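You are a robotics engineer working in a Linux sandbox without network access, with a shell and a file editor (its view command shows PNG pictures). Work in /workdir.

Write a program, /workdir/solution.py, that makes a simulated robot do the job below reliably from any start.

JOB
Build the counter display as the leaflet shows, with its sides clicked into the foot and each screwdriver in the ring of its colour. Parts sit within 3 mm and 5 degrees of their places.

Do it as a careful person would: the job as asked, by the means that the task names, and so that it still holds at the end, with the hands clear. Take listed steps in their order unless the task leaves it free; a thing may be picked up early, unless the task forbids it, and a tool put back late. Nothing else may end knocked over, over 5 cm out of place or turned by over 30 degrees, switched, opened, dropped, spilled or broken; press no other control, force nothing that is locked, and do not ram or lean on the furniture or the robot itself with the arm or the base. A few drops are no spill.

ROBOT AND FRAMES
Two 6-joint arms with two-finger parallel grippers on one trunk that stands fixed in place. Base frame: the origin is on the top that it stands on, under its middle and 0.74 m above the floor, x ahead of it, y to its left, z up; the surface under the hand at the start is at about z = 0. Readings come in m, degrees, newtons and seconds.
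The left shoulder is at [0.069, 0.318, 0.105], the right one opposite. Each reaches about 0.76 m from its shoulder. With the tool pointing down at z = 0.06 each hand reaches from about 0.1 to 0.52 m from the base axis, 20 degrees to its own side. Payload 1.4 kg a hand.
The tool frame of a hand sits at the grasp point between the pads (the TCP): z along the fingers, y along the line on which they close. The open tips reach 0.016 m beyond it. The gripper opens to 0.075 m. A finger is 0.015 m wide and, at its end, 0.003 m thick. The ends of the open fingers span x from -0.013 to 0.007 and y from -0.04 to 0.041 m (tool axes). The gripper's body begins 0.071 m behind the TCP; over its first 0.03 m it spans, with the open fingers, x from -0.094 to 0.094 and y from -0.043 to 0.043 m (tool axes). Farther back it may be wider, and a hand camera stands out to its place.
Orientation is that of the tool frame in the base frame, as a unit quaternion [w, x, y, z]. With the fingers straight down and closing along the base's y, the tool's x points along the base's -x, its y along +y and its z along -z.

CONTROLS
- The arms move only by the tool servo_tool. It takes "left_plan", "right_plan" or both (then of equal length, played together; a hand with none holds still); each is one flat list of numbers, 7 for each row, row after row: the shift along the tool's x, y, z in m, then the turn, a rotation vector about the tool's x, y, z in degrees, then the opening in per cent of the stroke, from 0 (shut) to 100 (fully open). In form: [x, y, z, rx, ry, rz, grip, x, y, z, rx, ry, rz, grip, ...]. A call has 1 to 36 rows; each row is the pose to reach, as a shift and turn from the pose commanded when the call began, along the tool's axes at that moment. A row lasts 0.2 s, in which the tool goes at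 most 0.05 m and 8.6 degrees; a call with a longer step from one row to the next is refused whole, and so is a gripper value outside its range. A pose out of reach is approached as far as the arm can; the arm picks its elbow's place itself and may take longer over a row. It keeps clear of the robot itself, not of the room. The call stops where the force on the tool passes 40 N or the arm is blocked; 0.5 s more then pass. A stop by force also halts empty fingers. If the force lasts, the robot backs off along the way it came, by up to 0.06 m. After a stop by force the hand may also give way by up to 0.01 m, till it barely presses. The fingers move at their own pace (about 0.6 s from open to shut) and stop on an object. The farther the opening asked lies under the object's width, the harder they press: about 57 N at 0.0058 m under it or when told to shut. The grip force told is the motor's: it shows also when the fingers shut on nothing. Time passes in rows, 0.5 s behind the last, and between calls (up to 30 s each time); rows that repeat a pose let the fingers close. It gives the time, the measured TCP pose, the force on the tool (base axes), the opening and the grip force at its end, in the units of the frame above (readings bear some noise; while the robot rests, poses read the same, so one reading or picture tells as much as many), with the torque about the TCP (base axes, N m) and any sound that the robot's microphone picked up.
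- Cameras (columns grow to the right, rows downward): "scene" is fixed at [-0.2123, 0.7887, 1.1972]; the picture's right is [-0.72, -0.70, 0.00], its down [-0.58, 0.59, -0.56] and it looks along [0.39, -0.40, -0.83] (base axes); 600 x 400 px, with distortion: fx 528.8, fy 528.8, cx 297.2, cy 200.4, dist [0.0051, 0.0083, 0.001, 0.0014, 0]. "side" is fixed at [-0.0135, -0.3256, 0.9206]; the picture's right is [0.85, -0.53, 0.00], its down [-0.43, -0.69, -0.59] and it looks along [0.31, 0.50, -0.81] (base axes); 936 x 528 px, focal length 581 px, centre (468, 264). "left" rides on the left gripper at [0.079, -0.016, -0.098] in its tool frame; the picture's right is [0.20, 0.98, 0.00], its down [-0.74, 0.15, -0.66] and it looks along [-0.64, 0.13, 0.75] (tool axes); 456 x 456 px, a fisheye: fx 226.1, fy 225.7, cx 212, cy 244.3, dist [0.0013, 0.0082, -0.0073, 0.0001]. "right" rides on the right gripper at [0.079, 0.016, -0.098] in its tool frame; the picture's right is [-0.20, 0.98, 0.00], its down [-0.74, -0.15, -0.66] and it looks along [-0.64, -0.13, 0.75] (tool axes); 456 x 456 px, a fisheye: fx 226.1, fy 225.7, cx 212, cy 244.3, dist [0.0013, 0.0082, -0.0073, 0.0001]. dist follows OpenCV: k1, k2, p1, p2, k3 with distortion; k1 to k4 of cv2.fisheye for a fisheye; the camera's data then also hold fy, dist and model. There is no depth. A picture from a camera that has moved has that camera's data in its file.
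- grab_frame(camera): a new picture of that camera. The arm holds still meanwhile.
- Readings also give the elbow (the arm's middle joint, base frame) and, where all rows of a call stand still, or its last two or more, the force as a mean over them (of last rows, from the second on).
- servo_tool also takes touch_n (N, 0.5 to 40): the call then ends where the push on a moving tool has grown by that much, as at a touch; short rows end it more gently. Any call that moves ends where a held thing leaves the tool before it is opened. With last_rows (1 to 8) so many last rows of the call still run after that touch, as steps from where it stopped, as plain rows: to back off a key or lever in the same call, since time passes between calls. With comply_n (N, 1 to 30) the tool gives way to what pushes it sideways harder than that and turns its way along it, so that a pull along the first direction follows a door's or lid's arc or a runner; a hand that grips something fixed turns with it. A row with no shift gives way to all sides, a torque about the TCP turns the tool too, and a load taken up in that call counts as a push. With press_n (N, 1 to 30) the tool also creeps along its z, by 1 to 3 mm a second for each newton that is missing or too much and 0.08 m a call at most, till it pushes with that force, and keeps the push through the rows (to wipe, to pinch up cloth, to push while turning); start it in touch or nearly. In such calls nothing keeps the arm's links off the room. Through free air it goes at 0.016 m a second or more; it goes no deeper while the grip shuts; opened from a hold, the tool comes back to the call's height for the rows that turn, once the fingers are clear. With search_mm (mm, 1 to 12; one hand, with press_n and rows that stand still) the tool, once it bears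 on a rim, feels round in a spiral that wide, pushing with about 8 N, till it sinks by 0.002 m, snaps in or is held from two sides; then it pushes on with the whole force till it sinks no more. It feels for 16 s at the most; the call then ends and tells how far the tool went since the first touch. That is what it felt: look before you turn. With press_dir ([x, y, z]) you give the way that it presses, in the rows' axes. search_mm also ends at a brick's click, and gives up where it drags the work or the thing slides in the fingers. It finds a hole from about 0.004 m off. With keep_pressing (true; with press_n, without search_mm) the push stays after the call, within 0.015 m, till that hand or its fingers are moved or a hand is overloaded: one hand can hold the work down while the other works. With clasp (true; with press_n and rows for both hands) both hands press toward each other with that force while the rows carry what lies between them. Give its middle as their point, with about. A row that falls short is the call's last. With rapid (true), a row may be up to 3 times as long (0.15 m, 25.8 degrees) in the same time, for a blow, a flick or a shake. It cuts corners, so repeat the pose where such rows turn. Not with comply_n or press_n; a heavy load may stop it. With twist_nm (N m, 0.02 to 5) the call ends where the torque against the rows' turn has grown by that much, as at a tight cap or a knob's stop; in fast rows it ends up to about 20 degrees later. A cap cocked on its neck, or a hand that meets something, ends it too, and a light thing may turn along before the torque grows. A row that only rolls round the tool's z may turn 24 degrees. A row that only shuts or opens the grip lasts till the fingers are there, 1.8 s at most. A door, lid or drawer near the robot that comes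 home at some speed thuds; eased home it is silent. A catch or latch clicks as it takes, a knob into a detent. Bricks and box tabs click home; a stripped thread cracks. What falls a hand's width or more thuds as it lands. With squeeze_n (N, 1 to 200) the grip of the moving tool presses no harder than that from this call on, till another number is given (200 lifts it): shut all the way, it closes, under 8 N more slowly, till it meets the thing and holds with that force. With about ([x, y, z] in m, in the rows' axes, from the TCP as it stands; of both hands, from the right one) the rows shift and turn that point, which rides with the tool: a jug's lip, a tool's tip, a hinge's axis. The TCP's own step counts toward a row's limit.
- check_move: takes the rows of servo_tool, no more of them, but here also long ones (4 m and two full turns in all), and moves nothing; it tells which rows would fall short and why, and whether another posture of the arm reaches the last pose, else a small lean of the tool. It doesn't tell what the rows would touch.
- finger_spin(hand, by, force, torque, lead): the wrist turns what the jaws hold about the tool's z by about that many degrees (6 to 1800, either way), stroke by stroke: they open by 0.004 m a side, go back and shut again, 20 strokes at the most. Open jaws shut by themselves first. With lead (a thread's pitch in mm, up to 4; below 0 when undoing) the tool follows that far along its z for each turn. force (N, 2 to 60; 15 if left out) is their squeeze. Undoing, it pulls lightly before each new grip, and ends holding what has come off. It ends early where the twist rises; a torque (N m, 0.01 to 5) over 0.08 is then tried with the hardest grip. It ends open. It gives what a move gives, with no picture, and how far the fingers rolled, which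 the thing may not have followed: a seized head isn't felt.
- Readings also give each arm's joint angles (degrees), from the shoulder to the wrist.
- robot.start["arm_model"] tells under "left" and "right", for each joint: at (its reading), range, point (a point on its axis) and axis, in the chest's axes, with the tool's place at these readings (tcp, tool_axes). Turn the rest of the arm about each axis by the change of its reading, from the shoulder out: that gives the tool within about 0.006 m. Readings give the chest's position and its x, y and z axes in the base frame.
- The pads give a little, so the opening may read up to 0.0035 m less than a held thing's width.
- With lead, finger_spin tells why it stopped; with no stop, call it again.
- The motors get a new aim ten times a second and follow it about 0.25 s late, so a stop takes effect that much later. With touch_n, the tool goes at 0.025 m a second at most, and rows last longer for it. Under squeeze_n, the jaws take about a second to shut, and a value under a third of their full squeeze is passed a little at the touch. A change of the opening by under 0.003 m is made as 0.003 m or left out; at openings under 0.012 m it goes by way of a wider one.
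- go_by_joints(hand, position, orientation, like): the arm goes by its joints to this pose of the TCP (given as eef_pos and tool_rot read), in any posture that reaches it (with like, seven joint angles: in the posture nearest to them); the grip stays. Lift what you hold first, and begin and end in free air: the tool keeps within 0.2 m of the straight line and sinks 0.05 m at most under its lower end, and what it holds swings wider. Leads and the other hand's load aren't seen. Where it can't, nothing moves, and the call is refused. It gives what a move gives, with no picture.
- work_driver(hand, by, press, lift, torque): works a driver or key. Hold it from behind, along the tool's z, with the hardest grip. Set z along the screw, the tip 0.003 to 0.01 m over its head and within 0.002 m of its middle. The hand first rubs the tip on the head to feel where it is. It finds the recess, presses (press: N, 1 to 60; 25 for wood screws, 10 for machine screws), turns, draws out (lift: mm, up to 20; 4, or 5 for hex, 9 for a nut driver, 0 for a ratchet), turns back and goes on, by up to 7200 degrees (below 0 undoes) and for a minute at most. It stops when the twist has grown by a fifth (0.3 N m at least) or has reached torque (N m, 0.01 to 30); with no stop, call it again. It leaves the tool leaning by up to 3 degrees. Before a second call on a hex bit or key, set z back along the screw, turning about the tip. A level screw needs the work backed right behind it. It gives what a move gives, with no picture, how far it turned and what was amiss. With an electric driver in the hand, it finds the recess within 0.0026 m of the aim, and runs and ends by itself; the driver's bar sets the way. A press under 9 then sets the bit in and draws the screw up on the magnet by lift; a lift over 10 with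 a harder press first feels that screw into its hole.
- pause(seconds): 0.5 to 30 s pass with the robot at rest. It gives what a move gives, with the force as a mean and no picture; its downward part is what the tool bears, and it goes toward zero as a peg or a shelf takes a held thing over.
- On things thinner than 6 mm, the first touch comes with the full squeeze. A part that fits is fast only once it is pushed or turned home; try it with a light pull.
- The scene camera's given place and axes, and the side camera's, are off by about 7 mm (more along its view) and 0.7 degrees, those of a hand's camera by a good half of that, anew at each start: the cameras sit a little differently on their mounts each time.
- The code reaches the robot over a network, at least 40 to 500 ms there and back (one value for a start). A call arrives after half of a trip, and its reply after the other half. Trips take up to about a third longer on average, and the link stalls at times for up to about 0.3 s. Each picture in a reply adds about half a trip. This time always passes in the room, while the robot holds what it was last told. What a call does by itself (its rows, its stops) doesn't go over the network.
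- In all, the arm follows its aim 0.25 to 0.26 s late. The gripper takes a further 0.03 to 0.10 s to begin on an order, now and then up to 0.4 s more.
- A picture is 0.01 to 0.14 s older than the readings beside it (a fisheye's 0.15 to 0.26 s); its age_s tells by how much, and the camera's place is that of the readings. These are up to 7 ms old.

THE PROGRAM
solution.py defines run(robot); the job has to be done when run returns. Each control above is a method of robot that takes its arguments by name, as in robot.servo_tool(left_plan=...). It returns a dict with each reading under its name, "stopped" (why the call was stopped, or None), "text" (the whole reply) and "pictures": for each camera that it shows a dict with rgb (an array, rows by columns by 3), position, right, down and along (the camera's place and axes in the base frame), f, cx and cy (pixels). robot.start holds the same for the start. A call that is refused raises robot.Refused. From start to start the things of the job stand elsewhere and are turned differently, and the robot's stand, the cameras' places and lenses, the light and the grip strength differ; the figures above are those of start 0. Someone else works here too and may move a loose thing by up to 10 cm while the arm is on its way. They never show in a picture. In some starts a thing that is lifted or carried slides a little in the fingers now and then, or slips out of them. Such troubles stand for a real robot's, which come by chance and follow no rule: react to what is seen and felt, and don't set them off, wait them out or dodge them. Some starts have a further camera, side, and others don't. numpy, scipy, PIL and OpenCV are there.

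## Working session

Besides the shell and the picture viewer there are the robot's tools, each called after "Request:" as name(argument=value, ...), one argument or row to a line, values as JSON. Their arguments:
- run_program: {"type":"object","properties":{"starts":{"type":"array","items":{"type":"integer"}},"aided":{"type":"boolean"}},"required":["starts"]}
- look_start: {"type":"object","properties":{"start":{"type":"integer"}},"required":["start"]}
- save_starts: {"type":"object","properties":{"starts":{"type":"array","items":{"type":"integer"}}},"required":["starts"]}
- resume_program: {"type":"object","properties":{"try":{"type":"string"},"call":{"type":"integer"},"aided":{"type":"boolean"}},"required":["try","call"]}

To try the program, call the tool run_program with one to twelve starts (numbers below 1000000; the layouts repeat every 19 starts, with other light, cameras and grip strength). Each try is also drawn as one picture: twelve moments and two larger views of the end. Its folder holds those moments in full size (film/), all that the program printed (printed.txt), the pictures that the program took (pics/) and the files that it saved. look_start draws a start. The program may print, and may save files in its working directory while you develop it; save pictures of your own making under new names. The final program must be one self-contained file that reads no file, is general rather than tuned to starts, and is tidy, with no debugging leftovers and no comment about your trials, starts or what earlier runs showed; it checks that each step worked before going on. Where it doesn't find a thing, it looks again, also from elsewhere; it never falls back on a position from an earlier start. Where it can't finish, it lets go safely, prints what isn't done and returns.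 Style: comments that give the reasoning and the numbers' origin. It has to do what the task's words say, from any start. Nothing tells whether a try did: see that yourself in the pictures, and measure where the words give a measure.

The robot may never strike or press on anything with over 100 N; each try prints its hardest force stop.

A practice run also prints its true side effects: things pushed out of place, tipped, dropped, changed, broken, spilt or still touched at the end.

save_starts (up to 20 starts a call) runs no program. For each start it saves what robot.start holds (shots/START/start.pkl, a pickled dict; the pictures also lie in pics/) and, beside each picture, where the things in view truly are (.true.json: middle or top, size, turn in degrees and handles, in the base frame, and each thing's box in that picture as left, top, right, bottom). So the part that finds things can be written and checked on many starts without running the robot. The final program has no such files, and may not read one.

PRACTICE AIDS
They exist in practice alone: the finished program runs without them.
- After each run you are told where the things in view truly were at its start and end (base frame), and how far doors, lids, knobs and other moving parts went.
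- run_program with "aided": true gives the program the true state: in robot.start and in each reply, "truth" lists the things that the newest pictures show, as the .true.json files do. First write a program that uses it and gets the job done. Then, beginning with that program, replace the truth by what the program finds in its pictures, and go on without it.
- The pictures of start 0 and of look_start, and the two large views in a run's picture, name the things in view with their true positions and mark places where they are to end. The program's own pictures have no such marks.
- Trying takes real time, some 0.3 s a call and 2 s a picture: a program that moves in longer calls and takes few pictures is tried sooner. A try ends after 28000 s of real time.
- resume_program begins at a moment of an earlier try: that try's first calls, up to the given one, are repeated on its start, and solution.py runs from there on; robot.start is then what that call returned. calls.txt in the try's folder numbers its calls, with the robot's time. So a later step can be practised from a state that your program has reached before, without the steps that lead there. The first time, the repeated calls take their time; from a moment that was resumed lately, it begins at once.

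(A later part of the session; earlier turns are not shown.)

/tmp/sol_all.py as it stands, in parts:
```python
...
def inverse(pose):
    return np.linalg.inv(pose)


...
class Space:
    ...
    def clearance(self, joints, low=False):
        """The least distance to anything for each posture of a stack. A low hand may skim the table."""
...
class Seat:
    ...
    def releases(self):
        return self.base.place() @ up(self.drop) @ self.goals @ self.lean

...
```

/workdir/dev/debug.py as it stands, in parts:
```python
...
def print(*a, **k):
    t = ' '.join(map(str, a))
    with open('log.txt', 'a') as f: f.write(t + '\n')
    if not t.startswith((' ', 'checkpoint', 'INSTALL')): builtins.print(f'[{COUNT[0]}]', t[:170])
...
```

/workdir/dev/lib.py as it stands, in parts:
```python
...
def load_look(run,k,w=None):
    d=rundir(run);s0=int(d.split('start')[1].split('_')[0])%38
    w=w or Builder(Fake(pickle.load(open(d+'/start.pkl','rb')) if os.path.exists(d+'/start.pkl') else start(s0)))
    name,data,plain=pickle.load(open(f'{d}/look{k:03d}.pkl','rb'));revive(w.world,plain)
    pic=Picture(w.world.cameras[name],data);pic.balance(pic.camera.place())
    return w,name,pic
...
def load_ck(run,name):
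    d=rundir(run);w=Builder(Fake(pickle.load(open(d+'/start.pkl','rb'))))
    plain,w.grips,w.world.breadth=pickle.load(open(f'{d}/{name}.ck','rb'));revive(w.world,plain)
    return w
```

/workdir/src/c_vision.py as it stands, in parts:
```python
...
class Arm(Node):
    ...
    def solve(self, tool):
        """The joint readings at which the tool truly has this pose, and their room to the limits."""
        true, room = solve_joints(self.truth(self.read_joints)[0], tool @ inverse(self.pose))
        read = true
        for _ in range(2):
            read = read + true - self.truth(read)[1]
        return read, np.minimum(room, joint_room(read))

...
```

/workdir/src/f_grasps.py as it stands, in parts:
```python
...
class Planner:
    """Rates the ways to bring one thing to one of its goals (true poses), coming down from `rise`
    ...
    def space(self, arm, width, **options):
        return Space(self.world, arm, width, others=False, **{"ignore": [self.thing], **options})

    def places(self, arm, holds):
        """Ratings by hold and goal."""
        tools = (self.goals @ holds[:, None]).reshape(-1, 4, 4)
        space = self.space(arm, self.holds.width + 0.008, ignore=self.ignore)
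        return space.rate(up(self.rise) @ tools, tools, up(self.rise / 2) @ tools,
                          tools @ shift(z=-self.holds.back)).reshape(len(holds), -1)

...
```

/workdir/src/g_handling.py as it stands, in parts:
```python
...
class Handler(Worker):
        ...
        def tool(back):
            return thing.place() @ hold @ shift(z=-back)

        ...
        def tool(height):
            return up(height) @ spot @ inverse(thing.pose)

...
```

Request:
run_program(
  starts=[14],
)

```text
start 14: the program ran to its end; ended at 1023 s after 488 calls; force stops 0; side effects: none; picture: runs/031_start14/film.png
truly, at the start (base frame, m): display foot middle [0.351, 0.12, 0.013], turned -92.0 degrees; display sign middle [0.309, -0.253, 0.06], turned 3.0 degrees; green stubby screwdriver middle [0.208, 0.296, 0.013], turned -17.0 degrees; orange stubby screwdriver middle [0.132, 0.444, 0.013], turned 3.0 degrees; two-hole rail middle [0.208, 0.092, 0.007], turned -76.0 degrees; red screwdriver middle [0.382, 0.372, 0.013], turned 93.0 degrees; blue screwdriver middle [0.375, 0.449, 0.013], turned 100.0 degrees; yellow screwdriver middle [0.382, 0.321, 0.013], turned 91.0 degrees; three-hole rail middle [0.465, 0.115, 0.007], turned -90.0 degrees; stepped display side middle [0.261, -0.116, 0.101], turned -87.0 degrees; stepped display side middle [0.265, -0.186, 0.101], turned -87.0 degrees; yellow selector cam middle [0.265, -0.323, 0.029], turned -20.0 degrees; clear model cover middle [0.425, -0.42, 0.012], turned -90.0 degrees; slotted panel rest middle [0.305, -0.183, 0.013], turned -87.0 degrees; toothed ratchet wheel middle [0.275, -0.41, 0.025], turned -90.0 degrees; display leaflet middle [0.603, 0.138, 0.133], turned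 -89.0 degrees
truly, at the end (base frame, m): display foot middle [0.351, 0.12, 0.013], turned -92.0 degrees; display sign middle [0.401, 0.119, 0.216], turned 88.0 degrees; green stubby screwdriver middle [0.315, 0.159, 0.098], turned -127.0 degrees; orange stubby screwdriver middle [0.313, 0.084, 0.098], turned -102.0 degrees; two-hole rail middle [0.313, 0.121, 0.081], turned -92.0 degrees; red screwdriver middle [0.366, 0.191, 0.136], turned -162.0 degrees; blue screwdriver middle [0.364, 0.119, 0.136], turned -62.0 degrees; yellow screwdriver middle [0.362, 0.048, 0.136], turned -70.0 degrees; three-hole rail middle [0.363, 0.119, 0.129], turned -92.0 degrees; stepped display side middle [0.354, 0.23, 0.102], turned -91.0 degrees; stepped display side middle [0.348, 0.01, 0.102], turned -91.0 degrees; wide bronze bush middle [0.27, -0.5, 0.005], turned -90.0 degrees; toothed ratchet wheel middle [0.275, -0.41, 0.025], turned -90.0 degrees; yellow selector cam middle [0.265, -0.323, 0.029], turned -20.0 degrees; clear model cover middle [0.425, -0.42, 0.012], turned -90.0 degrees; ratchet model base middle [0.325, -0.67, 0.037], turned -90.0 degrees
truly, parts that move: brown mailer right inner wall turns from 90 (shut) to 0 (open) degrees: -0 at the start, -0 to -0 on the way, -0 at the end; brown mailer right wall top turns from 90 (shut) to 0 (open) degrees: -0 at the start, -0 to -0 on the way, -0 at the end
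[164] The display is built.
```

Request:
run_program(
  starts=[16,17,19,20,22,25,26,28,29,42,43,50],
)

```text
start 16: the program ran to its end; ended at 1053 s after 489 calls; force stops 0; side effects: none; picture: runs/032_start16/film.png
truly, at the start (base frame, m): display foot middle [0.35, 0.343, 0.013], turned -94.0 degrees; display sign middle [0.367, 0.009, 0.06], turned 12.0 degrees; green stubby screwdriver middle [0.194, 0.553, 0.013], turned -10.0 degrees; orange stubby screwdriver middle [0.148, 0.678, 0.013], turned -13.0 degrees; two-hole rail middle [0.202, 0.347, 0.007], turned -75.0 degrees; red screwdriver middle [0.381, 0.617, 0.013], turned 88.0 degrees; blue screwdriver middle [0.383, 0.672, 0.013], turned 92.0 degrees; yellow screwdriver middle [0.369, 0.539, 0.013], turned 95.0 degrees; three-hole rail middle [0.478, 0.36, 0.007], turned -94.0 degrees; stepped display side middle [0.298, 0.137, 0.101], turned -78.0 degrees; stepped display side middle [0.313, 0.069, 0.101], turned -78.0 degrees; clear model cover middle [0.425, -0.17, 0.012], turned -90.0 degrees; wide bronze bush middle [0.27, -0.25, 0.005], turned -90.0 degrees; ratchet model base middle [0.325, -0.42, 0.037], turned -90.0 degrees; toothed ratchet wheel middle [0.275, -0.16, 0.025], turned -90.0 degrees; display leaflet middle [0.624, 0.365, 0.133], turned -90.0 degrees
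truly, at the end (base frame, m): display foot middle [0.35, 0.343, 0.013], turned -94.0 degrees; display sign middle [0.4, 0.339, 0.216], turned -93.0 degrees; green stubby screwdriver middle [0.314, 0.384, 0.098], turned -93.0 degrees; orange stubby screwdriver middle [0.31, 0.308, 0.098], turned -124.0 degrees; two-hole rail middle [0.312, 0.346, 0.081], turned -94.0 degrees; red screwdriver middle [0.368, 0.413, 0.136], turned -126.0 degrees; blue screwdriver middle [0.363, 0.342, 0.136], turned -130.0 degrees; yellow screwdriver middle [0.358, 0.27, 0.136], turned -143.0 degrees; three-hole rail middle [0.362, 0.342, 0.129], turned -94.0 degrees; stepped display side middle [0.357, 0.453, 0.102], turned -94.0 degrees; stepped display side middle [0.343, 0.233, 0.102], turned -93.0 degrees; ratchet model base middle [0.325, -0.42, 0.037], turned -90.0 degrees; green model pawl middle [0.317, -0.623, 0.011], turned -82.0 degrees; wide bronze bush middle [0.27, -0.25, 0.005], turned -90.0 degrees; red model pawl middle [0.323, -0.733, 0.011], turned -98.0 degrees; toothed ratchet wheel middle [0.275, -0.16, 0.025], turned -90.0 degrees
truly, parts that move: brown mailer right inner wall turns from 90 (shut) to 0 (open) degrees: -0 at the start, -0 to -0 on the way, -0 at the end
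[166] The display is built.

start 17: the program ran to its end; ended at 1101 s after 497 calls; force stops 0; side effects: none; picture: runs/032_start17/film.png
truly, at the start (base frame, m): display foot middle [0.346, 0.087, 0.013], turned -88.0 degrees; display sign middle [0.333, -0.256, 0.06], turned -2.0 degrees; green stubby screwdriver middle [0.226, 0.275, 0.013], turned -5.0 degrees; orange stubby screwdriver middle [0.147, 0.386, 0.013], turned 39.0 degrees; two-hole rail middle [0.154, 0.098, 0.007], turned 98.0 degrees; red screwdriver middle [0.369, 0.331, 0.013], turned 92.0 degrees; blue screwdriver middle [0.39, 0.412, 0.013], turned 97.0 degrees; yellow screwdriver middle [0.365, 0.254, 0.013], turned 89.0 degrees; three-hole rail middle [0.462, 0.08, 0.007], turned -87.0 degrees; stepped display side middle [0.298, -0.114, 0.101], turned -92.0 degrees; stepped display side middle [0.296, -0.184, 0.101], turned -92.0 degrees; clear model cover middle [0.425, -0.47, 0.012], turned -90.0 degrees; yellow selector cam middle [0.265, -0.373, 0.029], turned -20.0 degrees; toothed ratchet wheel middle [0.275, -0.46, 0.025], turned -90.0 degrees; wide bronze bush middle [0.27, -0.55, 0.005], turned -90.0 degrees; display leaflet middle [0.61, 0.158, 0.133], turned -91.0 degrees
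truly, at the end (base frame, m): display foot middle [0.346, 0.087, 0.013], turned -88.0 degrees; display sign middle [0.396, 0.088, 0.216], turned 92.0 degrees; green stubby screwdriver middle [0.306, 0.123, 0.098], turned -108.0 degrees; orange stubby screwdriver middle [0.31, 0.047, 0.098], turned -150.0 degrees; two-hole rail middle [0.308, 0.085, 0.081], turned -88.0 degrees; red screwdriver middle [0.356, 0.159, 0.136], turned -78.0 degrees; blue screwdriver middle [0.359, 0.088, 0.136], turned -67.0 degrees; yellow screwdriver middle [0.361, 0.015, 0.136], turned -91.0 degrees; three-hole rail middle [0.358, 0.087, 0.129], turned -88.0 degrees; stepped display side middle [0.342, 0.196, 0.102], turned -88.0 degrees; stepped display side middle [0.349, -0.023, 0.102], turned -88.0 degrees; toothed ratchet wheel middle [0.275, -0.46, 0.025], turned -90.0 degrees; yellow selector cam middle [0.265, -0.373, 0.029], turned -20.0 degrees; wide bronze bush middle [0.27, -0.55, 0.005], turned -90.0 degrees; yellow bit holder carton middle [0.245, 0.61, 0.008], turned 5.0 degrees; clear model cover middle [0.425, -0.47, 0.012], turned -90.0 degrees
truly, parts that move: brown mailer right inner wall turns from 90 (shut) to 0 (open) degrees: -0 at the start, -0 to -0 on the way, -0 at the end; brown mailer right wall top turns from 90 (shut) to 0 (open) degrees: -0 at the start, -0 to -0 on the way, -0 at the end; brown mailer right front ear turns from 90 (shut) to 0 (open) degrees: -0 at the start, -0 to -0 on the way, -0 at the end
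[133] new: the left arm was held up
[160] The display is built.

start 19: the program ran to its end; ended at 1226 s after 528 calls; force stops 0; side effects: none; picture: runs/032_start19/film.png
truly, at the start (base frame, m): display foot middle [0.331, 0.159, 0.013], turned -79.0 degrees; display sign middle [0.37, -0.194, 0.06], turned 11.0 degrees; green stubby screwdriver middle [0.22, 0.363, 0.013], turned -1.0 degrees; orange stubby screwdriver middle [0.157, 0.452, 0.013], turned 7.0 degrees; two-hole rail middle [0.151, 0.21, 0.007], turned 96.0 degrees; red screwdriver middle [0.366, 0.425, 0.013], turned 92.0 degrees; blue screwdriver middle [0.466, 0.491, 0.013], turned 89.0 degrees; yellow screwdriver middle [0.4, 0.356, 0.013], turned 95.0 degrees; three-hole rail middle [0.489, 0.133, 0.007], turned -88.0 degrees; stepped display side middle [0.304, -0.064, 0.101], turned -79.0 degrees; stepped display side middle [0.318, -0.133, 0.101], turned -79.0 degrees; yellow bit holder carton middle [0.245, 0.71, 0.008], turned 5.0 degrees; clear model cover middle [0.425, -0.37, 0.012], turned -90.0 degrees; yellow selector cam middle [0.265, -0.273, 0.029], turned -20.0 degrees; toothed ratchet wheel middle [0.275, -0.36, 0.025], turned -90.0 degrees; slotted panel rest middle [0.357, -0.125, 0.013], turned -79.0 degrees
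truly, at the end (base frame, m): display foot middle [0.331, 0.159, 0.013], turned -79.0 degrees; display sign middle [0.381, 0.168, 0.216], turned 101.0 degrees; green stubby screwdriver middle [0.287, 0.189, 0.098], turned -88.0 degrees; orange stubby screwdriver middle [0.302, 0.115, 0.098], turned -113.0 degrees; two-hole rail middle [0.294, 0.152, 0.081], turned -79.0 degrees; red screwdriver middle [0.33, 0.233, 0.136], turned -60.0 degrees; blue screwdriver middle [0.343, 0.162, 0.136], turned -78.0 degrees; yellow screwdriver middle [0.358, 0.092, 0.136], turned -67.0 degrees; three-hole rail middle [0.343, 0.162, 0.129], turned -79.0 degrees; stepped display side middle [0.31, 0.267, 0.102], turned -79.0 degrees; stepped display side middle [0.353, 0.051, 0.102], turned -79.0 degrees; wide bronze bush middle [0.27, -0.45, 0.005], turned -90.0 degrees; toothed ratchet wheel middle [0.275, -0.36, 0.025], turned -90.0 degrees; ratchet model base middle [0.325, -0.62, 0.037], turned -90.0 degrees; yellow selector cam middle [0.265, -0.273, 0.029], turned -20.0 degrees; yellow bit holder carton middle [0.245, 0.71, 0.008], turned 5.0 degrees
truly, parts that move: brown mailer right inner wall turns from 90 (shut) to 0 (open) degrees: -0 at the start, -0 to -0 on the way, -0 at the end; brown mailer right wall top turns from 90 (shut) to 0 (open) degrees: -0 at the start, -0 to -0 on the way, -0 at the end
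[38] new: the left arm was stopped: stopped in row 7 (left hand): the held thing left the tool; the commanded pose is now the measured one
[165] The display is built.

start 20: the program ran to its end; ended at 1145 s after 503 calls; force stops 0; side effects: none; picture: runs/032_start20/film.png
truly, at the start (base frame, m): display foot middle [0.326, 0.371, 0.013], turned -96.0 degrees; display sign middle [0.284, 0.012, 0.06], turned -7.0 degrees; green stubby screwdriver middle [0.209, 0.505, 0.013], turned 6.0 degrees; orange stubby screwdriver middle [0.229, 0.685, 0.013], turned 0.0 degrees; two-hole rail middle [0.132, 0.547, 0.007], turned 87.0 degrees; red screwdriver middle [0.369, 0.609, 0.013], turned 92.0 degrees; blue screwdriver middle [0.395, 0.694, 0.013], turned 90.0 degrees; yellow screwdriver middle [0.378, 0.544, 0.013], turned 91.0 degrees; three-hole rail middle [0.458, 0.354, 0.007], turned 91.0 degrees; stepped display side middle [0.261, 0.156, 0.101], turned -97.0 degrees; stepped display side middle [0.253, 0.086, 0.101], turned -97.0 degrees; clear model cover middle [0.425, -0.17, 0.012], turned -90.0 degrees; wide bronze bush middle [0.27, -0.25, 0.005], turned -90.0 degrees; ratchet model base middle [0.325, -0.42, 0.037], turned -90.0 degrees; toothed ratchet wheel middle [0.275, -0.16, 0.025], turned -90.0 degrees; display leaflet middle [0.612, 0.378, 0.133], turned -90.0 degrees
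truly, at the end (base frame, m): display foot middle [0.326, 0.371, 0.013], turned -96.0 degrees; display sign middle [0.376, 0.365, 0.216], turned -96.0 degrees; green stubby screwdriver middle [0.291, 0.412, 0.098], turned -97.0 degrees; orange stubby screwdriver middle [0.284, 0.336, 0.098], turned -120.0 degrees; two-hole rail middle [0.288, 0.375, 0.081], turned -96.0 degrees; red screwdriver middle [0.346, 0.44, 0.136], turned -117.0 degrees; blue screwdriver middle [0.339, 0.369, 0.136], turned -125.0 degrees; yellow screwdriver middle [0.331, 0.296, 0.136], turned -146.0 degrees; three-hole rail middle [0.338, 0.369, 0.129], turned -96.0 degrees; stepped display side middle [0.338, 0.48, 0.102], turned -96.0 degrees; stepped display side middle [0.314, 0.261, 0.102], turned -96.0 degrees; ratchet model base middle [0.325, -0.42, 0.037], turned -90.0 degrees; green model pawl middle [0.317, -0.623, 0.011], turned -82.0 degrees; red model pawl middle [0.323, -0.733, 0.011], turned -98.0 degrees; model leaflet middle [0.624, -0.42, 0.133], turned -90.0 degrees
truly, parts that move: brown mailer right inner wall turns from 90 (shut) to 0 (open) degrees: -0 at the start, -0 to -0 on the way, -0 at the end
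[170] The display is built.

start 22: the program ran to its end; ended at 1154 s after 501 calls; force stops 0; side effects: none; picture: runs/032_start22/film.png
truly, at the start (base frame, m): display foot middle [0.351, 0.159, 0.013], turned -95.0 degrees; display sign middle [0.288, -0.156, 0.06], turned 1.0 degrees; green stubby screwdriver middle [0.223, 0.362, 0.013], turned -3.0 degrees; orange stubby screwdriver middle [0.197, 0.488, 0.013], turned 36.0 degrees; two-hole rail middle [0.162, 0.228, 0.007], turned 88.0 degrees; red screwdriver middle [0.365, 0.433, 0.013], turned 90.0 degrees; blue screwdriver middle [0.44, 0.514, 0.013], turned 87.0 degrees; yellow screwdriver middle [0.388, 0.38, 0.013], turned 87.0 degrees; three-hole rail middle [0.465, 0.165, 0.007], turned -90.0 degrees; stepped display side middle [0.247, -0.016, 0.101], turned -89.0 degrees; stepped display side middle [0.248, -0.086, 0.101], turned -89.0 degrees; clear model cover middle [0.425, -0.37, 0.012], turned -90.0 degrees; yellow selector cam middle [0.265, -0.273, 0.029], turned -20.0 degrees; toothed ratchet wheel middle [0.275, -0.36, 0.025], turned -90.0 degrees; yellow bit holder carton middle [0.245, 0.71, 0.008], turned 5.0 degrees; wide bronze bush middle [0.27, -0.45, 0.005], turned -90.0 degrees
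truly, at the end (base frame, m): display foot middle [0.351, 0.159, 0.013], turned -95.0 degrees; display sign middle [0.401, 0.155, 0.216], turned 85.0 degrees; green stubby screwdriver middle [0.315, 0.201, 0.098], turned -86.0 degrees; orange stubby screwdriver middle [0.31, 0.124, 0.098], turned -106.0 degrees; two-hole rail middle [0.312, 0.162, 0.081], turned -95.0 degrees; red screwdriver middle [0.369, 0.229, 0.136], turned -154.0 degrees; blue screwdriver middle [0.363, 0.158, 0.136], turned -64.0 degrees; yellow screwdriver middle [0.358, 0.087, 0.136], turned -63.0 degrees; three-hole rail middle [0.363, 0.158, 0.129], turned -95.0 degrees; stepped display side middle [0.36, 0.269, 0.102], turned -95.0 degrees; stepped display side middle [0.341, 0.049, 0.102], turned -95.0 degrees; wide bronze bush middle [0.27, -0.45, 0.005], turned -90.0 degrees; toothed ratchet wheel middle [0.275, -0.36, 0.025], turned -90.0 degrees; ratchet model base middle [0.325, -0.62, 0.037], turned -90.0 degrees; yellow bit holder carton middle [0.245, 0.71, 0.008], turned 5.0 degrees; yellow selector cam middle [0.265, -0.273, 0.029], turned -20.0 degrees
truly, parts that move: brown mailer right inner wall turns from 90 (shut) to 0 (open) degrees: -0 at the start, -0 to -0 on the way, -0 at the end
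[74] new: the right arm was held up
[155] The display is built.

start 25: the program ran to its end; ended at 1418 s after 625 calls; force stops 0; side effects: none; picture: runs/032_start25/film.png
truly, at the start (base frame, m): display foot middle [0.359, 0.34, 0.013], turned -89.0 degrees; display sign middle [0.338, 0.008, 0.06], turned -12.0 degrees; green stubby screwdriver middle [0.127, 0.471, 0.013], turned -30.0 degrees; orange stubby screwdriver middle [0.134, 0.679, 0.013], turned 31.0 degrees; two-hole rail middle [0.232, 0.379, 0.007], turned 91.0 degrees; red screwdriver middle [0.413, 0.619, 0.013], turned 84.0 degrees; blue screwdriver middle [0.417, 0.708, 0.013], turned 101.0 degrees; yellow screwdriver middle [0.38, 0.532, 0.013], turned 84.0 degrees; three-hole rail middle [0.468, 0.344, 0.007], turned -90.0 degrees; stepped display side middle [0.329, 0.153, 0.101], turned -102.0 degrees; stepped display side middle [0.314, 0.085, 0.101], turned -102.0 degrees; clear model cover middle [0.425, -0.17, 0.012], turned -90.0 degrees; wide bronze bush middle [0.27, -0.25, 0.005], turned -90.0 degrees; ratchet model base middle [0.325, -0.42, 0.037], turned -90.0 degrees; toothed ratchet wheel middle [0.275, -0.16, 0.025], turned -90.0 degrees; display leaflet middle [0.624, 0.365, 0.133], turned -90.0 degrees
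truly, at the end (base frame, m): display foot middle [0.359, 0.34, 0.013], turned -89.0 degrees; display sign middle [0.409, 0.341, 0.216], turned -89.0 degrees; green stubby screwdriver middle [0.321, 0.378, 0.098], turned -98.0 degrees; orange stubby screwdriver middle [0.322, 0.303, 0.098], turned -119.0 degrees; two-hole rail middle [0.32, 0.34, 0.081], turned -89.0 degrees; red screwdriver middle [0.37, 0.414, 0.136], turned -119.0 degrees; blue screwdriver middle [0.372, 0.341, 0.136], turned -127.0 degrees; yellow screwdriver middle [0.371, 0.269, 0.136], turned -128.0 degrees; three-hole rail middle [0.371, 0.341, 0.129], turned -89.0 degrees; stepped display side middle [0.358, 0.45, 0.102], turned -89.0 degrees; stepped display side middle [0.36, 0.23, 0.102], turned -89.0 degrees; ratchet model base middle [0.325, -0.42, 0.037], turned -90.0 degrees; green model pawl middle [0.317, -0.623, 0.011], turned -82.0 degrees; wide bronze bush middle [0.27, -0.25, 0.005], turned -90.0 degrees; red model pawl middle [0.323, -0.733, 0.011], turned -98.0 degrees; toothed ratchet wheel middle [0.275, -0.16, 0.025], turned -90.0 degrees
truly, parts that move: brown mailer right inner wall turns from 90 (shut) to 0 (open) degrees: -0 at the start, -0 to -0 on the way, -0 at the end
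[52] new: the left arm was stopped: stopped in row 7 (left hand): the held thing left the tool; the commanded pose is now the measured one
[52] new: the three-hole rail is not in the hand
[58] new: the left arm was stopped: stopped in row 7 (left hand): the held thing left the tool; the commanded pose is now the measured one
[58] new: the three-hole rail is not in the hand
[89] new: the left arm was stopped: stopped in row 7 (left hand): the held thing left the tool; the commanded pose is now the measured one
[205] The display is built.

start 26: the program ran to its end; ended at 1075 s after 466 calls; force stops 0; side effects: none; picture: runs/032_start26/film.png
truly, at the start (base frame, m): display foot middle [0.313, -0.057, 0.013], turned -85.0 degrees; display sign middle [0.329, -0.392, 0.06], turned 3.0 degrees; green stubby screwdriver middle [0.199, 0.163, 0.013], turned -29.0 degrees; orange stubby screwdriver middle [0.208, 0.284, 0.013], turned -14.0 degrees; two-hole rail middle [0.12, -0.043, 0.007], turned -93.0 degrees; red screwdriver middle [0.371, 0.212, 0.013], turned 92.0 degrees; blue screwdriver middle [0.486, 0.292, 0.013], turned 98.0 degrees; yellow screwdriver middle [0.371, 0.161, 0.013], turned 89.0 degrees; three-hole rail middle [0.457, -0.016, 0.007], turned -85.0 degrees; stepped display side middle [0.283, -0.255, 0.101], turned -87.0 degrees; stepped display side middle [0.287, -0.325, 0.101], turned -87.0 degrees; slotted panel rest middle [0.326, -0.322, 0.013], turned -87.0 degrees; yellow selector cam middle [0.265, -0.473, 0.029], turned -20.0 degrees; green grease tin middle [0.395, 0.52, 0.008], turned -90.0 degrees; yellow bit holder carton middle [0.245, 0.51, 0.008], turned 5.0 degrees; clear model cover middle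 [0.425, -0.57, 0.012], turned -90.0 degrees
truly, at the end (base frame, m): display foot middle [0.313, -0.057, 0.013], turned -85.0 degrees; display sign middle [0.363, -0.053, 0.216], turned 95.0 degrees; green stubby screwdriver middle [0.273, -0.023, 0.098], turned -117.0 degrees; orange stubby screwdriver middle [0.279, -0.099, 0.098], turned -126.0 degrees; two-hole rail middle [0.275, -0.06, 0.081], turned -85.0 degrees; red screwdriver middle [0.318, 0.016, 0.136], turned -76.0 degrees; blue screwdriver middle [0.326, -0.056, 0.136], turned -84.0 degrees; yellow screwdriver middle [0.33, -0.127, 0.136], turned -81.0 degrees; three-hole rail middle [0.325, -0.056, 0.129], turned -85.0 degrees; stepped display side middle [0.304, 0.052, 0.102], turned -85.0 degrees; stepped display side middle [0.322, -0.167, 0.102], turned -85.0 degrees; yellow selector cam middle [0.265, -0.473, 0.029], turned -20.0 degrees; toothed ratchet wheel middle [0.275, -0.56, 0.025], turned -90.0 degrees; yellow bit holder carton middle [0.245, 0.51, 0.008], turned 5.0 degrees; brown mailer right inner wall middle [0.25, 0.629, 0.002], turned to -0.0 degrees (shut 90.0, open 0.0); slotted panel rest middle [0.326, -0.322, 0.013], turned -87.0 degrees
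truly, parts that move: brown mailer right inner wall turns from 90 (shut) to 0 (open) degrees: -0 at the start, -0 to -0 on the way, -0 at the end; brown mailer right wall top turns from 90 (shut) to 0 (open) degrees: -0 at the start, -0 to -0 on the way, -0 at the end; brown mailer right front ear turns from 90 (shut) to 0 (open) degrees: -0 at the start, -0 to -0 on the way, -0 at the end; brown mailer right outer wall turns from 90 (shut) to 0 (open) degrees: -0 at the start, -0 to -0 on the way, -0 at the end
[148] The display is built.

start 28: the program ran to its end; ended at 1212 s after 529 calls; force stops 0; side effects: none; picture: runs/032_start28/film.png
truly, at the start (base frame, m): display foot middle [0.309, -0.05, 0.013], turned -82.0 degrees; display sign middle [0.335, -0.399, 0.06], turned 3.0 degrees; green stubby screwdriver middle [0.236, 0.167, 0.013], turned -5.0 degrees; orange stubby screwdriver middle [0.157, 0.2, 0.013], turned 30.0 degrees; two-hole rail middle [0.131, -0.006, 0.007], turned -73.0 degrees; red screwdriver middle [0.396, 0.214, 0.013], turned 85.0 degrees; blue screwdriver middle [0.391, 0.29, 0.013], turned 98.0 degrees; yellow screwdriver middle [0.401, 0.143, 0.013], turned 90.0 degrees; three-hole rail middle [0.452, -0.04, 0.007], turned -89.0 degrees; stepped display side middle [0.288, -0.261, 0.101], turned -87.0 degrees; stepped display side middle [0.292, -0.331, 0.101], turned -87.0 degrees; slotted panel rest middle [0.332, -0.329, 0.013], turned -87.0 degrees; yellow selector cam middle [0.265, -0.473, 0.029], turned -20.0 degrees; green grease tin middle [0.395, 0.52, 0.008], turned -90.0 degrees; yellow bit holder carton middle [0.245, 0.51, 0.008], turned 5.0 degrees; clear model cover middle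 [0.425, -0.57, 0.012], turned -90.0 degrees
truly, at the end (base frame, m): display foot middle [0.309, -0.05, 0.013], turned -82.0 degrees; display sign middle [0.359, -0.043, 0.216], turned 98.0 degrees; green stubby screwdriver middle [0.265, -0.016, 0.098], turned -119.0 degrees; orange stubby screwdriver middle [0.276, -0.092, 0.098], turned -90.0 degrees; two-hole rail middle [0.271, -0.054, 0.081], turned -82.0 degrees; red screwdriver middle [0.311, 0.024, 0.136], turned -81.0 degrees; blue screwdriver middle [0.32, -0.048, 0.136], turned -91.0 degrees; yellow screwdriver middle [0.332, -0.12, 0.136], turned -91.0 degrees; three-hole rail middle [0.321, -0.048, 0.129], turned -82.0 degrees; stepped display side middle [0.295, 0.059, 0.102], turned -83.0 degrees; stepped display side middle [0.324, -0.159, 0.102], turned -82.0 degrees; yellow selector cam middle [0.265, -0.473, 0.029], turned -20.0 degrees; yellow bit holder carton middle [0.245, 0.51, 0.008], turned 5.0 degrees; toothed ratchet wheel middle [0.275, -0.56, 0.025], turned -90.0 degrees; brown mailer right inner wall middle [0.25, 0.629, 0.002], turned to -0.0 degrees (shut 90.0, open 0.0); brown mailer right wall top middle [0.25, 0.66, 0.002], turned to -0.0 degrees (shut 90.0, open 0.0)
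truly, parts that move: brown mailer right inner wall turns from 90 (shut) to 0 (open) degrees: -0 at the start, -0 to -0 on the way, -0 at the end; brown mailer right wall top turns from 90 (shut) to 0 (open) degrees: -0 at the start, -0 to -0 on the way, -0 at the end; brown mailer right front ear turns from 90 (shut) to 0 (open) degrees: -0 at the start, -0 to -0 on the way, -0 at the end; brown mailer right outer wall turns from 90 (shut) to 0 (open) degrees: -0 at the start, -0 to -0 on the way, -0 at the end
[108] new: out of the left arm's reach
[177] The display is built.

start 29: the program ran to its end; ended at 1379 s after 627 calls; force stops 0; side effects: none; picture: runs/032_start29/film.png
truly, at the start (base frame, m): display foot middle [0.295, 0.165, 0.013], turned -90.0 degrees; display sign middle [0.323, -0.206, 0.06], turned 0.0 degrees; green stubby screwdriver middle [0.178, 0.378, 0.013], turned -4.0 degrees; orange stubby screwdriver middle [0.181, 0.497, 0.013], turned -3.0 degrees; two-hole rail middle [0.159, 0.177, 0.007], turned -96.0 degrees; red screwdriver middle [0.321, 0.411, 0.013], turned 95.0 degrees; blue screwdriver middle [0.42, 0.497, 0.013], turned 80.0 degrees; yellow screwdriver middle [0.325, 0.355, 0.013], turned 91.0 degrees; three-hole rail middle [0.401, 0.129, 0.007], turned 88.0 degrees; stepped display side middle [0.283, -0.066, 0.101], turned -90.0 degrees; stepped display side middle [0.283, -0.136, 0.101], turned -90.0 degrees; yellow bit holder carton middle [0.195, 0.71, 0.008], turned 5.0 degrees; clear model cover middle [0.375, -0.37, 0.012], turned -90.0 degrees; green grease tin middle [0.345, 0.72, 0.008], turned -90.0 degrees; slotted panel rest middle [0.323, -0.136, 0.013], turned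 -90.0 degrees; yellow selector cam middle [0.215, -0.273, 0.029], turned -20.0 degrees
truly, at the end (base frame, m): display foot middle [0.295, 0.165, 0.013], turned -90.0 degrees; display sign middle [0.345, 0.165, 0.216], turned 90.0 degrees; green stubby screwdriver middle [0.257, 0.203, 0.098], turned -82.0 degrees; orange stubby screwdriver middle [0.256, 0.128, 0.098], turned -162.0 degrees; two-hole rail middle [0.257, 0.165, 0.081], turned -90.0 degrees; red screwdriver middle [0.306, 0.238, 0.136], turned -73.0 degrees; blue screwdriver middle [0.306, 0.166, 0.136], turned -167.0 degrees; yellow screwdriver middle [0.306, 0.093, 0.136], turned -64.0 degrees; three-hole rail middle [0.307, 0.165, 0.129], turned -90.0 degrees; stepped display side middle [0.295, 0.275, 0.102], turned -90.0 degrees; stepped display side middle [0.295, 0.055, 0.102], turned -90.0 degrees; wide bronze bush middle [0.22, -0.45, 0.005], turned -90.0 degrees; toothed ratchet wheel middle [0.225, -0.36, 0.025], turned -90.0 degrees; ratchet model base middle [0.275, -0.62, 0.037], turned -90.0 degrees; yellow bit holder carton middle [0.195, 0.71, 0.008], turned 5.0 degrees; clear model cover middle [0.375, -0.37, 0.012], turned -90.0 degrees
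truly, parts that move: brown mailer right inner wall turns from 90 (shut) to 0 (open) degrees: -0 at the start, -0 to -0 on the way, -0 at the end
[121] new: out of the left arm's reach
[147] new: the left arm was held up
[203] The display is built.

start 42: the program ran to its end; ended at 1167 s after 491 calls; force stops 0; side effects: none; picture: runs/032_start42/film.png
truly, at the start (base frame, m): display foot middle [0.337, 0.365, 0.013], turned -85.0 degrees; display sign middle [0.243, 0.029, 0.06], turned -7.0 degrees; green stubby screwdriver middle [0.167, 0.582, 0.013], turned -6.0 degrees; orange stubby screwdriver middle [0.208, 0.696, 0.013], turned 11.0 degrees; two-hole rail middle [0.176, 0.378, 0.007], turned -92.0 degrees; red screwdriver middle [0.369, 0.622, 0.013], turned 92.0 degrees; blue screwdriver middle [0.46, 0.696, 0.013], turned 85.0 degrees; yellow screwdriver middle [0.371, 0.556, 0.013], turned 80.0 degrees; three-hole rail middle [0.465, 0.365, 0.007], turned -90.0 degrees; stepped display side middle [0.219, 0.172, 0.101], turned -97.0 degrees; stepped display side middle [0.211, 0.103, 0.101], turned -97.0 degrees; clear model cover middle [0.425, -0.17, 0.012], turned -90.0 degrees; wide bronze bush middle [0.27, -0.25, 0.005], turned -90.0 degrees; ratchet model base middle [0.325, -0.42, 0.037], turned -90.0 degrees; toothed ratchet wheel middle [0.275, -0.16, 0.025], turned -90.0 degrees; model leaflet middle [0.624, -0.42, 0.133], turned -90.0 degrees
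truly, at the end (base frame, m): display foot middle [0.337, 0.365, 0.013], turned -85.0 degrees; display sign middle [0.387, 0.37, 0.216], turned -84.0 degrees; green stubby screwdriver middle [0.297, 0.398, 0.098], turned -45.0 degrees; orange stubby screwdriver middle [0.304, 0.324, 0.098], turned -116.0 degrees; two-hole rail middle [0.3, 0.361, 0.081], turned -85.0 degrees; red screwdriver middle [0.343, 0.438, 0.136], turned -114.0 degrees; blue screwdriver middle [0.35, 0.367, 0.136], turned -113.0 degrees; yellow screwdriver middle [0.357, 0.294, 0.136], turned -44.0 degrees; three-hole rail middle [0.349, 0.366, 0.129], turned -84.0 degrees; stepped display side middle [0.327, 0.474, 0.102], turned -84.0 degrees; stepped display side middle [0.348, 0.255, 0.102], turned -84.0 degrees; ratchet model base middle [0.325, -0.42, 0.037], turned -90.0 degrees; green model pawl middle [0.317, -0.623, 0.011], turned -82.0 degrees; red model pawl middle [0.323, -0.733, 0.011], turned -98.0 degrees; toothed ratchet wheel middle [0.275, -0.16, 0.025], turned -90.0 degrees
truly, parts that move: brown mailer right inner wall turns from 90 (shut) to 0 (open) degrees: -0 at the start, -0 to -0 on the way, -0 at the end
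[159] The display is built.

start 43: the program ran to its end; ended at 1068 s after 453 calls; force stops 0; side effects: none; picture: runs/032_start43/film.png
truly, at the start (base frame, m): display foot middle [0.338, 0.181, 0.013], turned -93.0 degrees; display sign middle [0.354, -0.192, 0.06], turned -5.0 degrees; green stubby screwdriver middle [0.208, 0.299, 0.013], turned 0.0 degrees; orange stubby screwdriver middle [0.15, 0.445, 0.013], turned 16.0 degrees; two-hole rail middle [0.098, 0.157, 0.007], turned 171.0 degrees; red screwdriver middle [0.384, 0.421, 0.013], turned 94.0 degrees; blue screwdriver middle [0.464, 0.501, 0.013], turned 97.0 degrees; yellow screwdriver middle [0.394, 0.354, 0.013], turned 90.0 degrees; three-hole rail middle [0.458, 0.153, 0.007], turned -95.0 degrees; stepped display side middle [0.327, -0.048, 0.101], turned -95.0 degrees; stepped display side middle [0.32, -0.118, 0.101], turned -95.0 degrees; clear model cover middle [0.425, -0.37, 0.012], turned -90.0 degrees; yellow selector cam middle [0.265, -0.273, 0.029], turned -20.0 degrees; toothed ratchet wheel middle [0.275, -0.36, 0.025], turned -90.0 degrees; slotted panel rest middle [0.36, -0.122, 0.013], turned -95.0 degrees; wide bronze bush middle [0.27, -0.45, 0.005], turned -90.0 degrees
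truly, at the end (base frame, m): display foot middle [0.338, 0.181, 0.013], turned -93.0 degrees; display sign middle [0.388, 0.179, 0.216], turned 87.0 degrees; green stubby screwdriver middle [0.302, 0.221, 0.098], turned -72.0 degrees; orange stubby screwdriver middle [0.297, 0.146, 0.098], turned -93.0 degrees; two-hole rail middle [0.3, 0.183, 0.081], turned -93.0 degrees; red screwdriver middle [0.355, 0.252, 0.136], turned -125.0 degrees; blue screwdriver middle [0.351, 0.181, 0.136], turned -62.0 degrees; yellow screwdriver middle [0.348, 0.11, 0.136], turned -107.0 degrees; three-hole rail middle [0.35, 0.181, 0.129], turned -93.0 degrees; stepped display side middle [0.343, 0.291, 0.102], turned -93.0 degrees; stepped display side middle [0.333, 0.071, 0.102], turned -92.0 degrees; wide bronze bush middle [0.27, -0.45, 0.005], turned -90.0 degrees; toothed ratchet wheel middle [0.275, -0.36, 0.025], turned -90.0 degrees; ratchet model base middle [0.325, -0.62, 0.037], turned -90.0 degrees; yellow selector cam middle [0.265, -0.273, 0.029], turned -20.0 degrees; yellow bit holder carton middle [0.245, 0.71, 0.008], turned 5.0 degrees
truly, parts that move: brown mailer right inner wall turns from 90 (shut) to 0 (open) degrees: -0 at the start, -0 to -0 on the way, -0 at the end
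[170] The display is built.

start 50: the program ran to its end; ended at 857 s after 390 calls; force stops 0; side effects: none; picture: runs/032_start50/film.png
truly, at the start (base frame, m): display foot middle [0.336, 0.272, 0.013], turned -82.0 degrees; display sign middle [0.243, -0.081, 0.06], turned 0.0 degrees; green stubby screwdriver middle [0.13, 0.425, 0.013], turned -23.0 degrees; orange stubby screwdriver middle [0.193, 0.544, 0.013], turned 19.0 degrees; two-hole rail middle [0.202, 0.238, 0.007], turned -89.0 degrees; red screwdriver middle [0.376, 0.531, 0.013], turned 89.0 degrees; blue screwdriver middle [0.393, 0.589, 0.013], turned 85.0 degrees; yellow screwdriver middle [0.405, 0.468, 0.013], turned 95.0 degrees; three-hole rail middle [0.471, 0.24, 0.007], turned -89.0 degrees; stepped display side middle [0.203, 0.059, 0.101], turned -90.0 degrees; stepped display side middle [0.203, -0.011, 0.101], turned -90.0 degrees; clear model cover middle [0.425, -0.27, 0.012], turned -90.0 degrees; toothed ratchet wheel middle [0.275, -0.26, 0.025], turned -90.0 degrees; wide bronze bush middle [0.27, -0.35, 0.005], turned -90.0 degrees; yellow selector cam middle [0.265, -0.173, 0.029], turned -20.0 degrees; display leaflet middle [0.616, 0.215, 0.133], turned -89.0 degrees
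truly, at the end (base frame, m): display foot middle [0.336, 0.272, 0.013], turned -82.0 degrees; display sign middle [0.386, 0.277, 0.216], turned -82.0 degrees; green stubby screwdriver middle [0.13, 0.425, 0.013], turned -23.0 degrees; orange stubby screwdriver middle [0.193, 0.544, 0.013], turned 19.0 degrees; two-hole rail middle [0.298, 0.267, 0.081], turned -82.0 degrees; red screwdriver middle [0.361, 0.468, 0.013], turned 38.0 degrees; blue screwdriver middle [0.349, 0.274, 0.136], turned -52.0 degrees; yellow screwdriver middle [0.357, 0.202, 0.136], turned -62.0 degrees; three-hole rail middle [0.348, 0.274, 0.129], turned -83.0 degrees; stepped display side middle [0.321, 0.381, 0.102], turned -83.0 degrees; stepped display side middle [0.35, 0.163, 0.102], turned -82.0 degrees; ratchet model base middle [0.325, -0.52, 0.037], turned -90.0 degrees; wide bronze bush middle [0.27, -0.35, 0.005], turned -90.0 degrees; toothed ratchet wheel middle [0.275, -0.26, 0.025], turned -90.0 degrees; green model pawl middle [0.317, -0.723, 0.011], turned -82.0 degrees; clear model cover middle [0.425, -0.27, 0.012], turned -90.0 degrees
truly, parts that move: brown mailer right inner wall turns from 90 (shut) to 0 (open) degrees: -0 at the start, -0 to -0 on the way, -0 at the end
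[112] new: the left arm was held up
[112] new: the left arm was held up
[112] new: the left arm was held up
[112] new: the left arm was held up
[112] new: the left arm was held up
[112] new: the left arm was held up
[112] new: the left arm was held up
[112] new: the left arm was held up
[112] put_down: a move was refused: row 1 steps farther than a row can; nothing moved
[115] Not done: red driver, orange driver, green driver
```

```bash
cd /workdir; grep -n -A70 "INSTALL red" runs/032_start50/log.txt | head -90 | cut -c1-190; tail -45 runs/032_start50/calls.txt | cut -c1-200
```

```text
294:INSTALL red driver t 701.4 call 326
295- PICK red driver left at [12. -3. 59.] z [-0.92  0.21 -0.34] x [-0.33  0.08  0.94]
296-  look 108 left c333 t734 [-0.7  0.2  0.1 -0.   0.  -0.2] foot:0.47/69 first:0.89/56 three:0.83/33 two:1.00/17 red:0.91/68 orange:0.62/52
297-  look 109 left c335 t738 [-1.3 -0.   0.4 -0.  -0.  -0.1] foot:0.44/56 first:1.00/18 red:0.87/63 orange:0.46/41
298-     found red 1.63 [375. 537.  13.]
299-  look 110 left c335 t738 [ 0.1 -0.8  0.1 -0.2 -0.   0.1] orange:0.44/41 foot:0.49/56 first:1.00/18 red:0.87/63
300-  look 111 left c338 t742 [ 0.3 -0.5  0.3  0.  -0.1 -0.2] foot:0.72/33 first:1.00/20 red:0.85/54
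301-   clamp w 0.027 [-0.1  0.  -1.1 -0.  -0.   0. ]
302-  look 112 left c345 t751 [ 0.9 -0.2 -0.2  0.  -0.2 -0. ] leaflet:0.07/8 foot:0.57/43 first:0.96/28 red:0.86/51
303-     in hand w 0.027 [-0.   0.3 -1.4 -0.3  0.2 -0. ]
304-new: the left arm was held up
305:INSTALL red driver t 770.6 call 350
306-new: the left arm was held up
307:INSTALL red driver t 779.2 call 354
308-new: the left arm was held up
309:INSTALL red driver t 786.8 call 358
310-new: the left arm was held up
311:INSTALL red driver t 794.4 call 362
312-new: the left arm was held up
313:INSTALL red driver t 802.0 call 366
314-new: the left arm was held up
315:INSTALL red driver t 809.4 call 370
316-new: the left arm was held up
317:INSTALL red driver t 816.9 call 374
318-new: the left arm was held up
319- LAY red driver [0.42 0.51 0.01]
320-put_down: a move was refused: row 1 steps farther than a row can; nothing moved
321- LAY red driver [0.36 0.48 0.01]
322-  look 113 left c383 t841 [ 2.1 -1.4 -0.3  0.  -0.1 -0.4] foot:0.61/70 rest:0.88/11 first:1.00/21 two:0.84/19 red:0.69/52
323-     in hand w 0.0243 [ 0.4  1.1  1.8 -0.2 -1.7  0.3]
324-     bear () [ 95.3  36.8 -20.6] rot [104.1 -37.  103.4] F [ 0.2 -1.3  2.8]
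325-  look 114 left c388 t848 [-0.9 -0.2  2.  -0.2 -0.2 -0.1] leaflet:0.00/8 foot:0.77/58 rest:0.95/13 first:0.97/34 red:0.46/68
326-     found red 1.53 [360. 472.  12.]
327-  look 115 left c388 t848 [ 0.3 -0.1  0.5 -0.  -0.  -0. ] leaflet:0.00/8 foot:0.78/58 rest:0.92/13 first:0.97/34 red:0.85/68
328-Not done: red driver, orange driver, green driver
345 751.0 s grab_frame
346 759.0 s servo_tool
347 764.6 s servo_tool
348 765.8 s servo_tool
349 769.0 s servo_tool
350 770.6 s servo_tool
351 773.1 s servo_tool
352 774.0 s servo_tool
353 777.4 s servo_tool
354 779.2 s servo_tool
355 781.7 s servo_tool
356 782.6 s servo_tool
357 785.3 s servo_tool
358 786.8 s servo_tool
359 789.1 s servo_tool
360 789.9 s servo_tool
361 792.6 s servo_tool
362 794.4 s servo_tool
363 796.8 s servo_tool
364 797.6 s servo_tool
365 800.2 s servo_tool
366 802.0 s servo_tool
367 804.2 s servo_tool
368 805.0 s servo_tool
369 807.6 s servo_tool
370 809.4 s servo_tool
371 811.5 s servo_tool
372 812.3 s servo_tool
373 815.1 s servo_tool
374 816.9 s servo_tool
375 819.2 s servo_tool
376 820.0 s servo_tool
377 825.1 s servo_tool
378 826.9 s servo_tool
379 834.2 s servo_tool
380 840.0 s servo_tool
381 841.0 s servo_tool
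382 841.0 s grab_frame
383 843.2 s servo_tool
384 844.9 s servo_tool
385 846.1 s servo_tool
386 848.1 s servo_tool
387 848.1 s grab_frame
388 855.5 s servo_tool
389 857.5 s servo_tool
```

View /workdir/runs/032_start50/film.png

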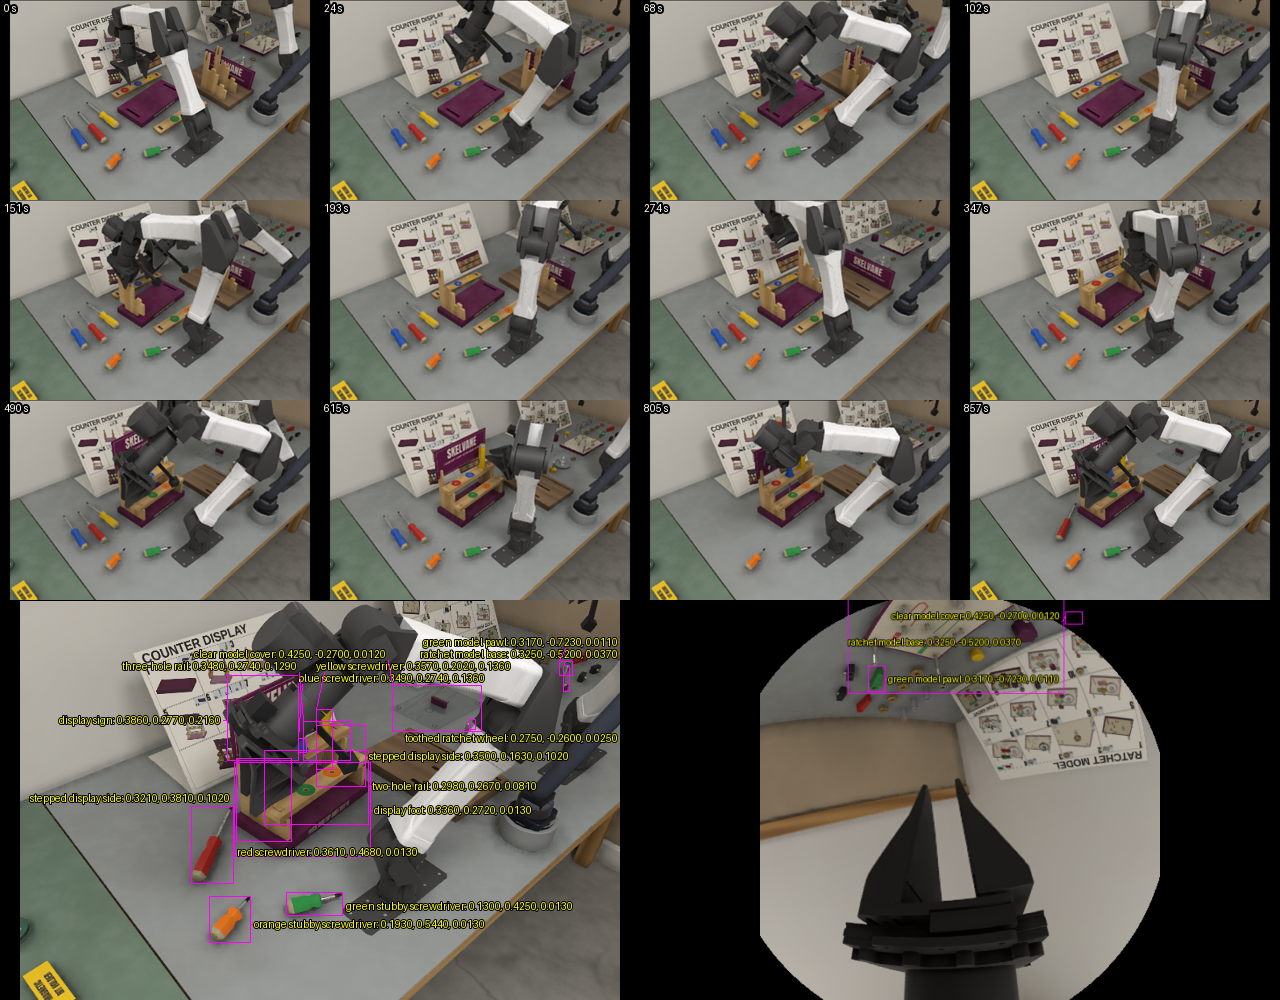

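```bash
cd /workdir; cat dev/x8.py; sed -n 340,348p runs/032_start50/calls.txt; ls runs/032_start50 | head -30; cat > dev/t70.py <<'P'
from lib import *
w,name,pic=load_look('032_start50',112)
arm=w.arms['left'];seat=[s for s in w.seats if s.part.name=='red driver'][0]
w.world.breadth=load_ck('032_start50','blue').world.breadth
pl=Planner(w.world,seat.part,seat.releases(),seat.rise,seat.ignore)
r=pl.places(arm,inverse(seat.part.pose)[None])[0];print(r.round(2))
seat.goal=seat.goals[r.argmax()]
for h in (seat.entry+.043,seat.entry+.018,seat.entry,.05,0):
    q,room=arm.solve(seat.tool(h));print(h,q,room,w.space(arm).clearance(q[None]))
P
cd dev; python3 t70.py
```

```text
def run(robot):
    w = Builder(robot); out = []
    for hand, arm in w.arms.items():
        if arm.place()[2, 3] < 0.2: w.rise(arm)
        w.travel(arm, PARK[hand])
    arm = w.arms['left']; t = w.things['orange driver']
    place = shift(.157, .2776, .0125) @ turn(2, -68) @ turn(1, -90)
    place = shift(.157, .2776, 0) @ turn(2, -68) @ t.shape.stances[0][0]
    H = holds_for(t)
    for k, hold in enumerate(H.poses):
        tool = place @ hold
        q, room = arm.solve(np.array([tool @ shift(z=-H.back), tool, up(H.lift) @ tool]))
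        if room.min() < 2: continue
        safe = q[0].copy(); safe[1:4] = [10, 90, 60]
        qs = np.vstack([np.linspace(arm.read_joints, safe, 9)[1:], np.linspace(safe, q[0], 21)[1:], np.linspace(q[0], q[1], 5)[1:], np.linspace(q[1], q[2], 5)[1:]])
        steps = to_step(inverse(arm.aim) @ link_poses(arm.base, qs)[-1])
        rows = np.c_[steps[:, :3], np.degrees(steps[:, 3:]), np.full(len(steps), 60.)]
        r = robot.check_move(left_plan=rows.ravel().tolist())
        out.append((k, qs, r['text']))
        print('  ', k, q[1].round(), r['text'][:230])
    print(list(r))
    pickle.dump(out, open('probe.pkl', 'wb'))
340 745.2 s servo_tool
341 746.4 s servo_tool
342 747.6 s servo_tool
343 749.5 s servo_tool
344 750.9 s servo_tool
345 751.0 s grab_frame
346 759.0 s servo_tool
347 764.6 s servo_tool
348 765.8 s servo_tool
blue.ck
blue_above.ck
blue_in.ck
calls.txt
film
film.png
first.ck
first_above.ck
first_in.ck
foot.ck
front.ck
log.txt
look001.jpg
look001.pkl
look002.jpg
look002.pkl
look003.jpg
look003.pkl
look004.jpg
look004.pkl
look005.jpg
look005.pkl
look006.jpg
look006.pkl
look007.jpg
look007.pkl
look008.jpg
look008.pkl
look009.jpg
look009.pkl
[-7.97 -7.97 -7.98 -7.98 -7.99 -7.99 -7.99 -8.01 -7.13 -6.49 -5.89 -5.29 -4.64 -3.83 -2.69 -0.97  0.38 -2.28 -4.21 -5.62 -6.11 -4.85 -3.27 -1.07 -1.46 -1.63 -3.09 -4.08
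 -4.84 -5.49 -6.1  -6.74 -7.48 -7.92 -7.94 -7.96]
0.14300000000000002 [  57.25  -26.82  110.14   70.84   70.78 -111.73] 6.271076852694478 [0.02]
0.11800000000000001 [  57.22  -28.61  116.98   65.71   70.77 -111.81] 6.192301454968927 [0.01]
0.1 [  57.2   -29.63  121.66   61.98   70.76 -111.86] 6.135454910010381 [-0.01]
0.05 [  57.14  -31.17  133.83   51.2    70.74 -112.02] 5.976982904176182 [-0.01]
0 [  57.08  -30.29  144.86   39.15   70.72 -112.18] 5.81767881083816 [-0.01]
```

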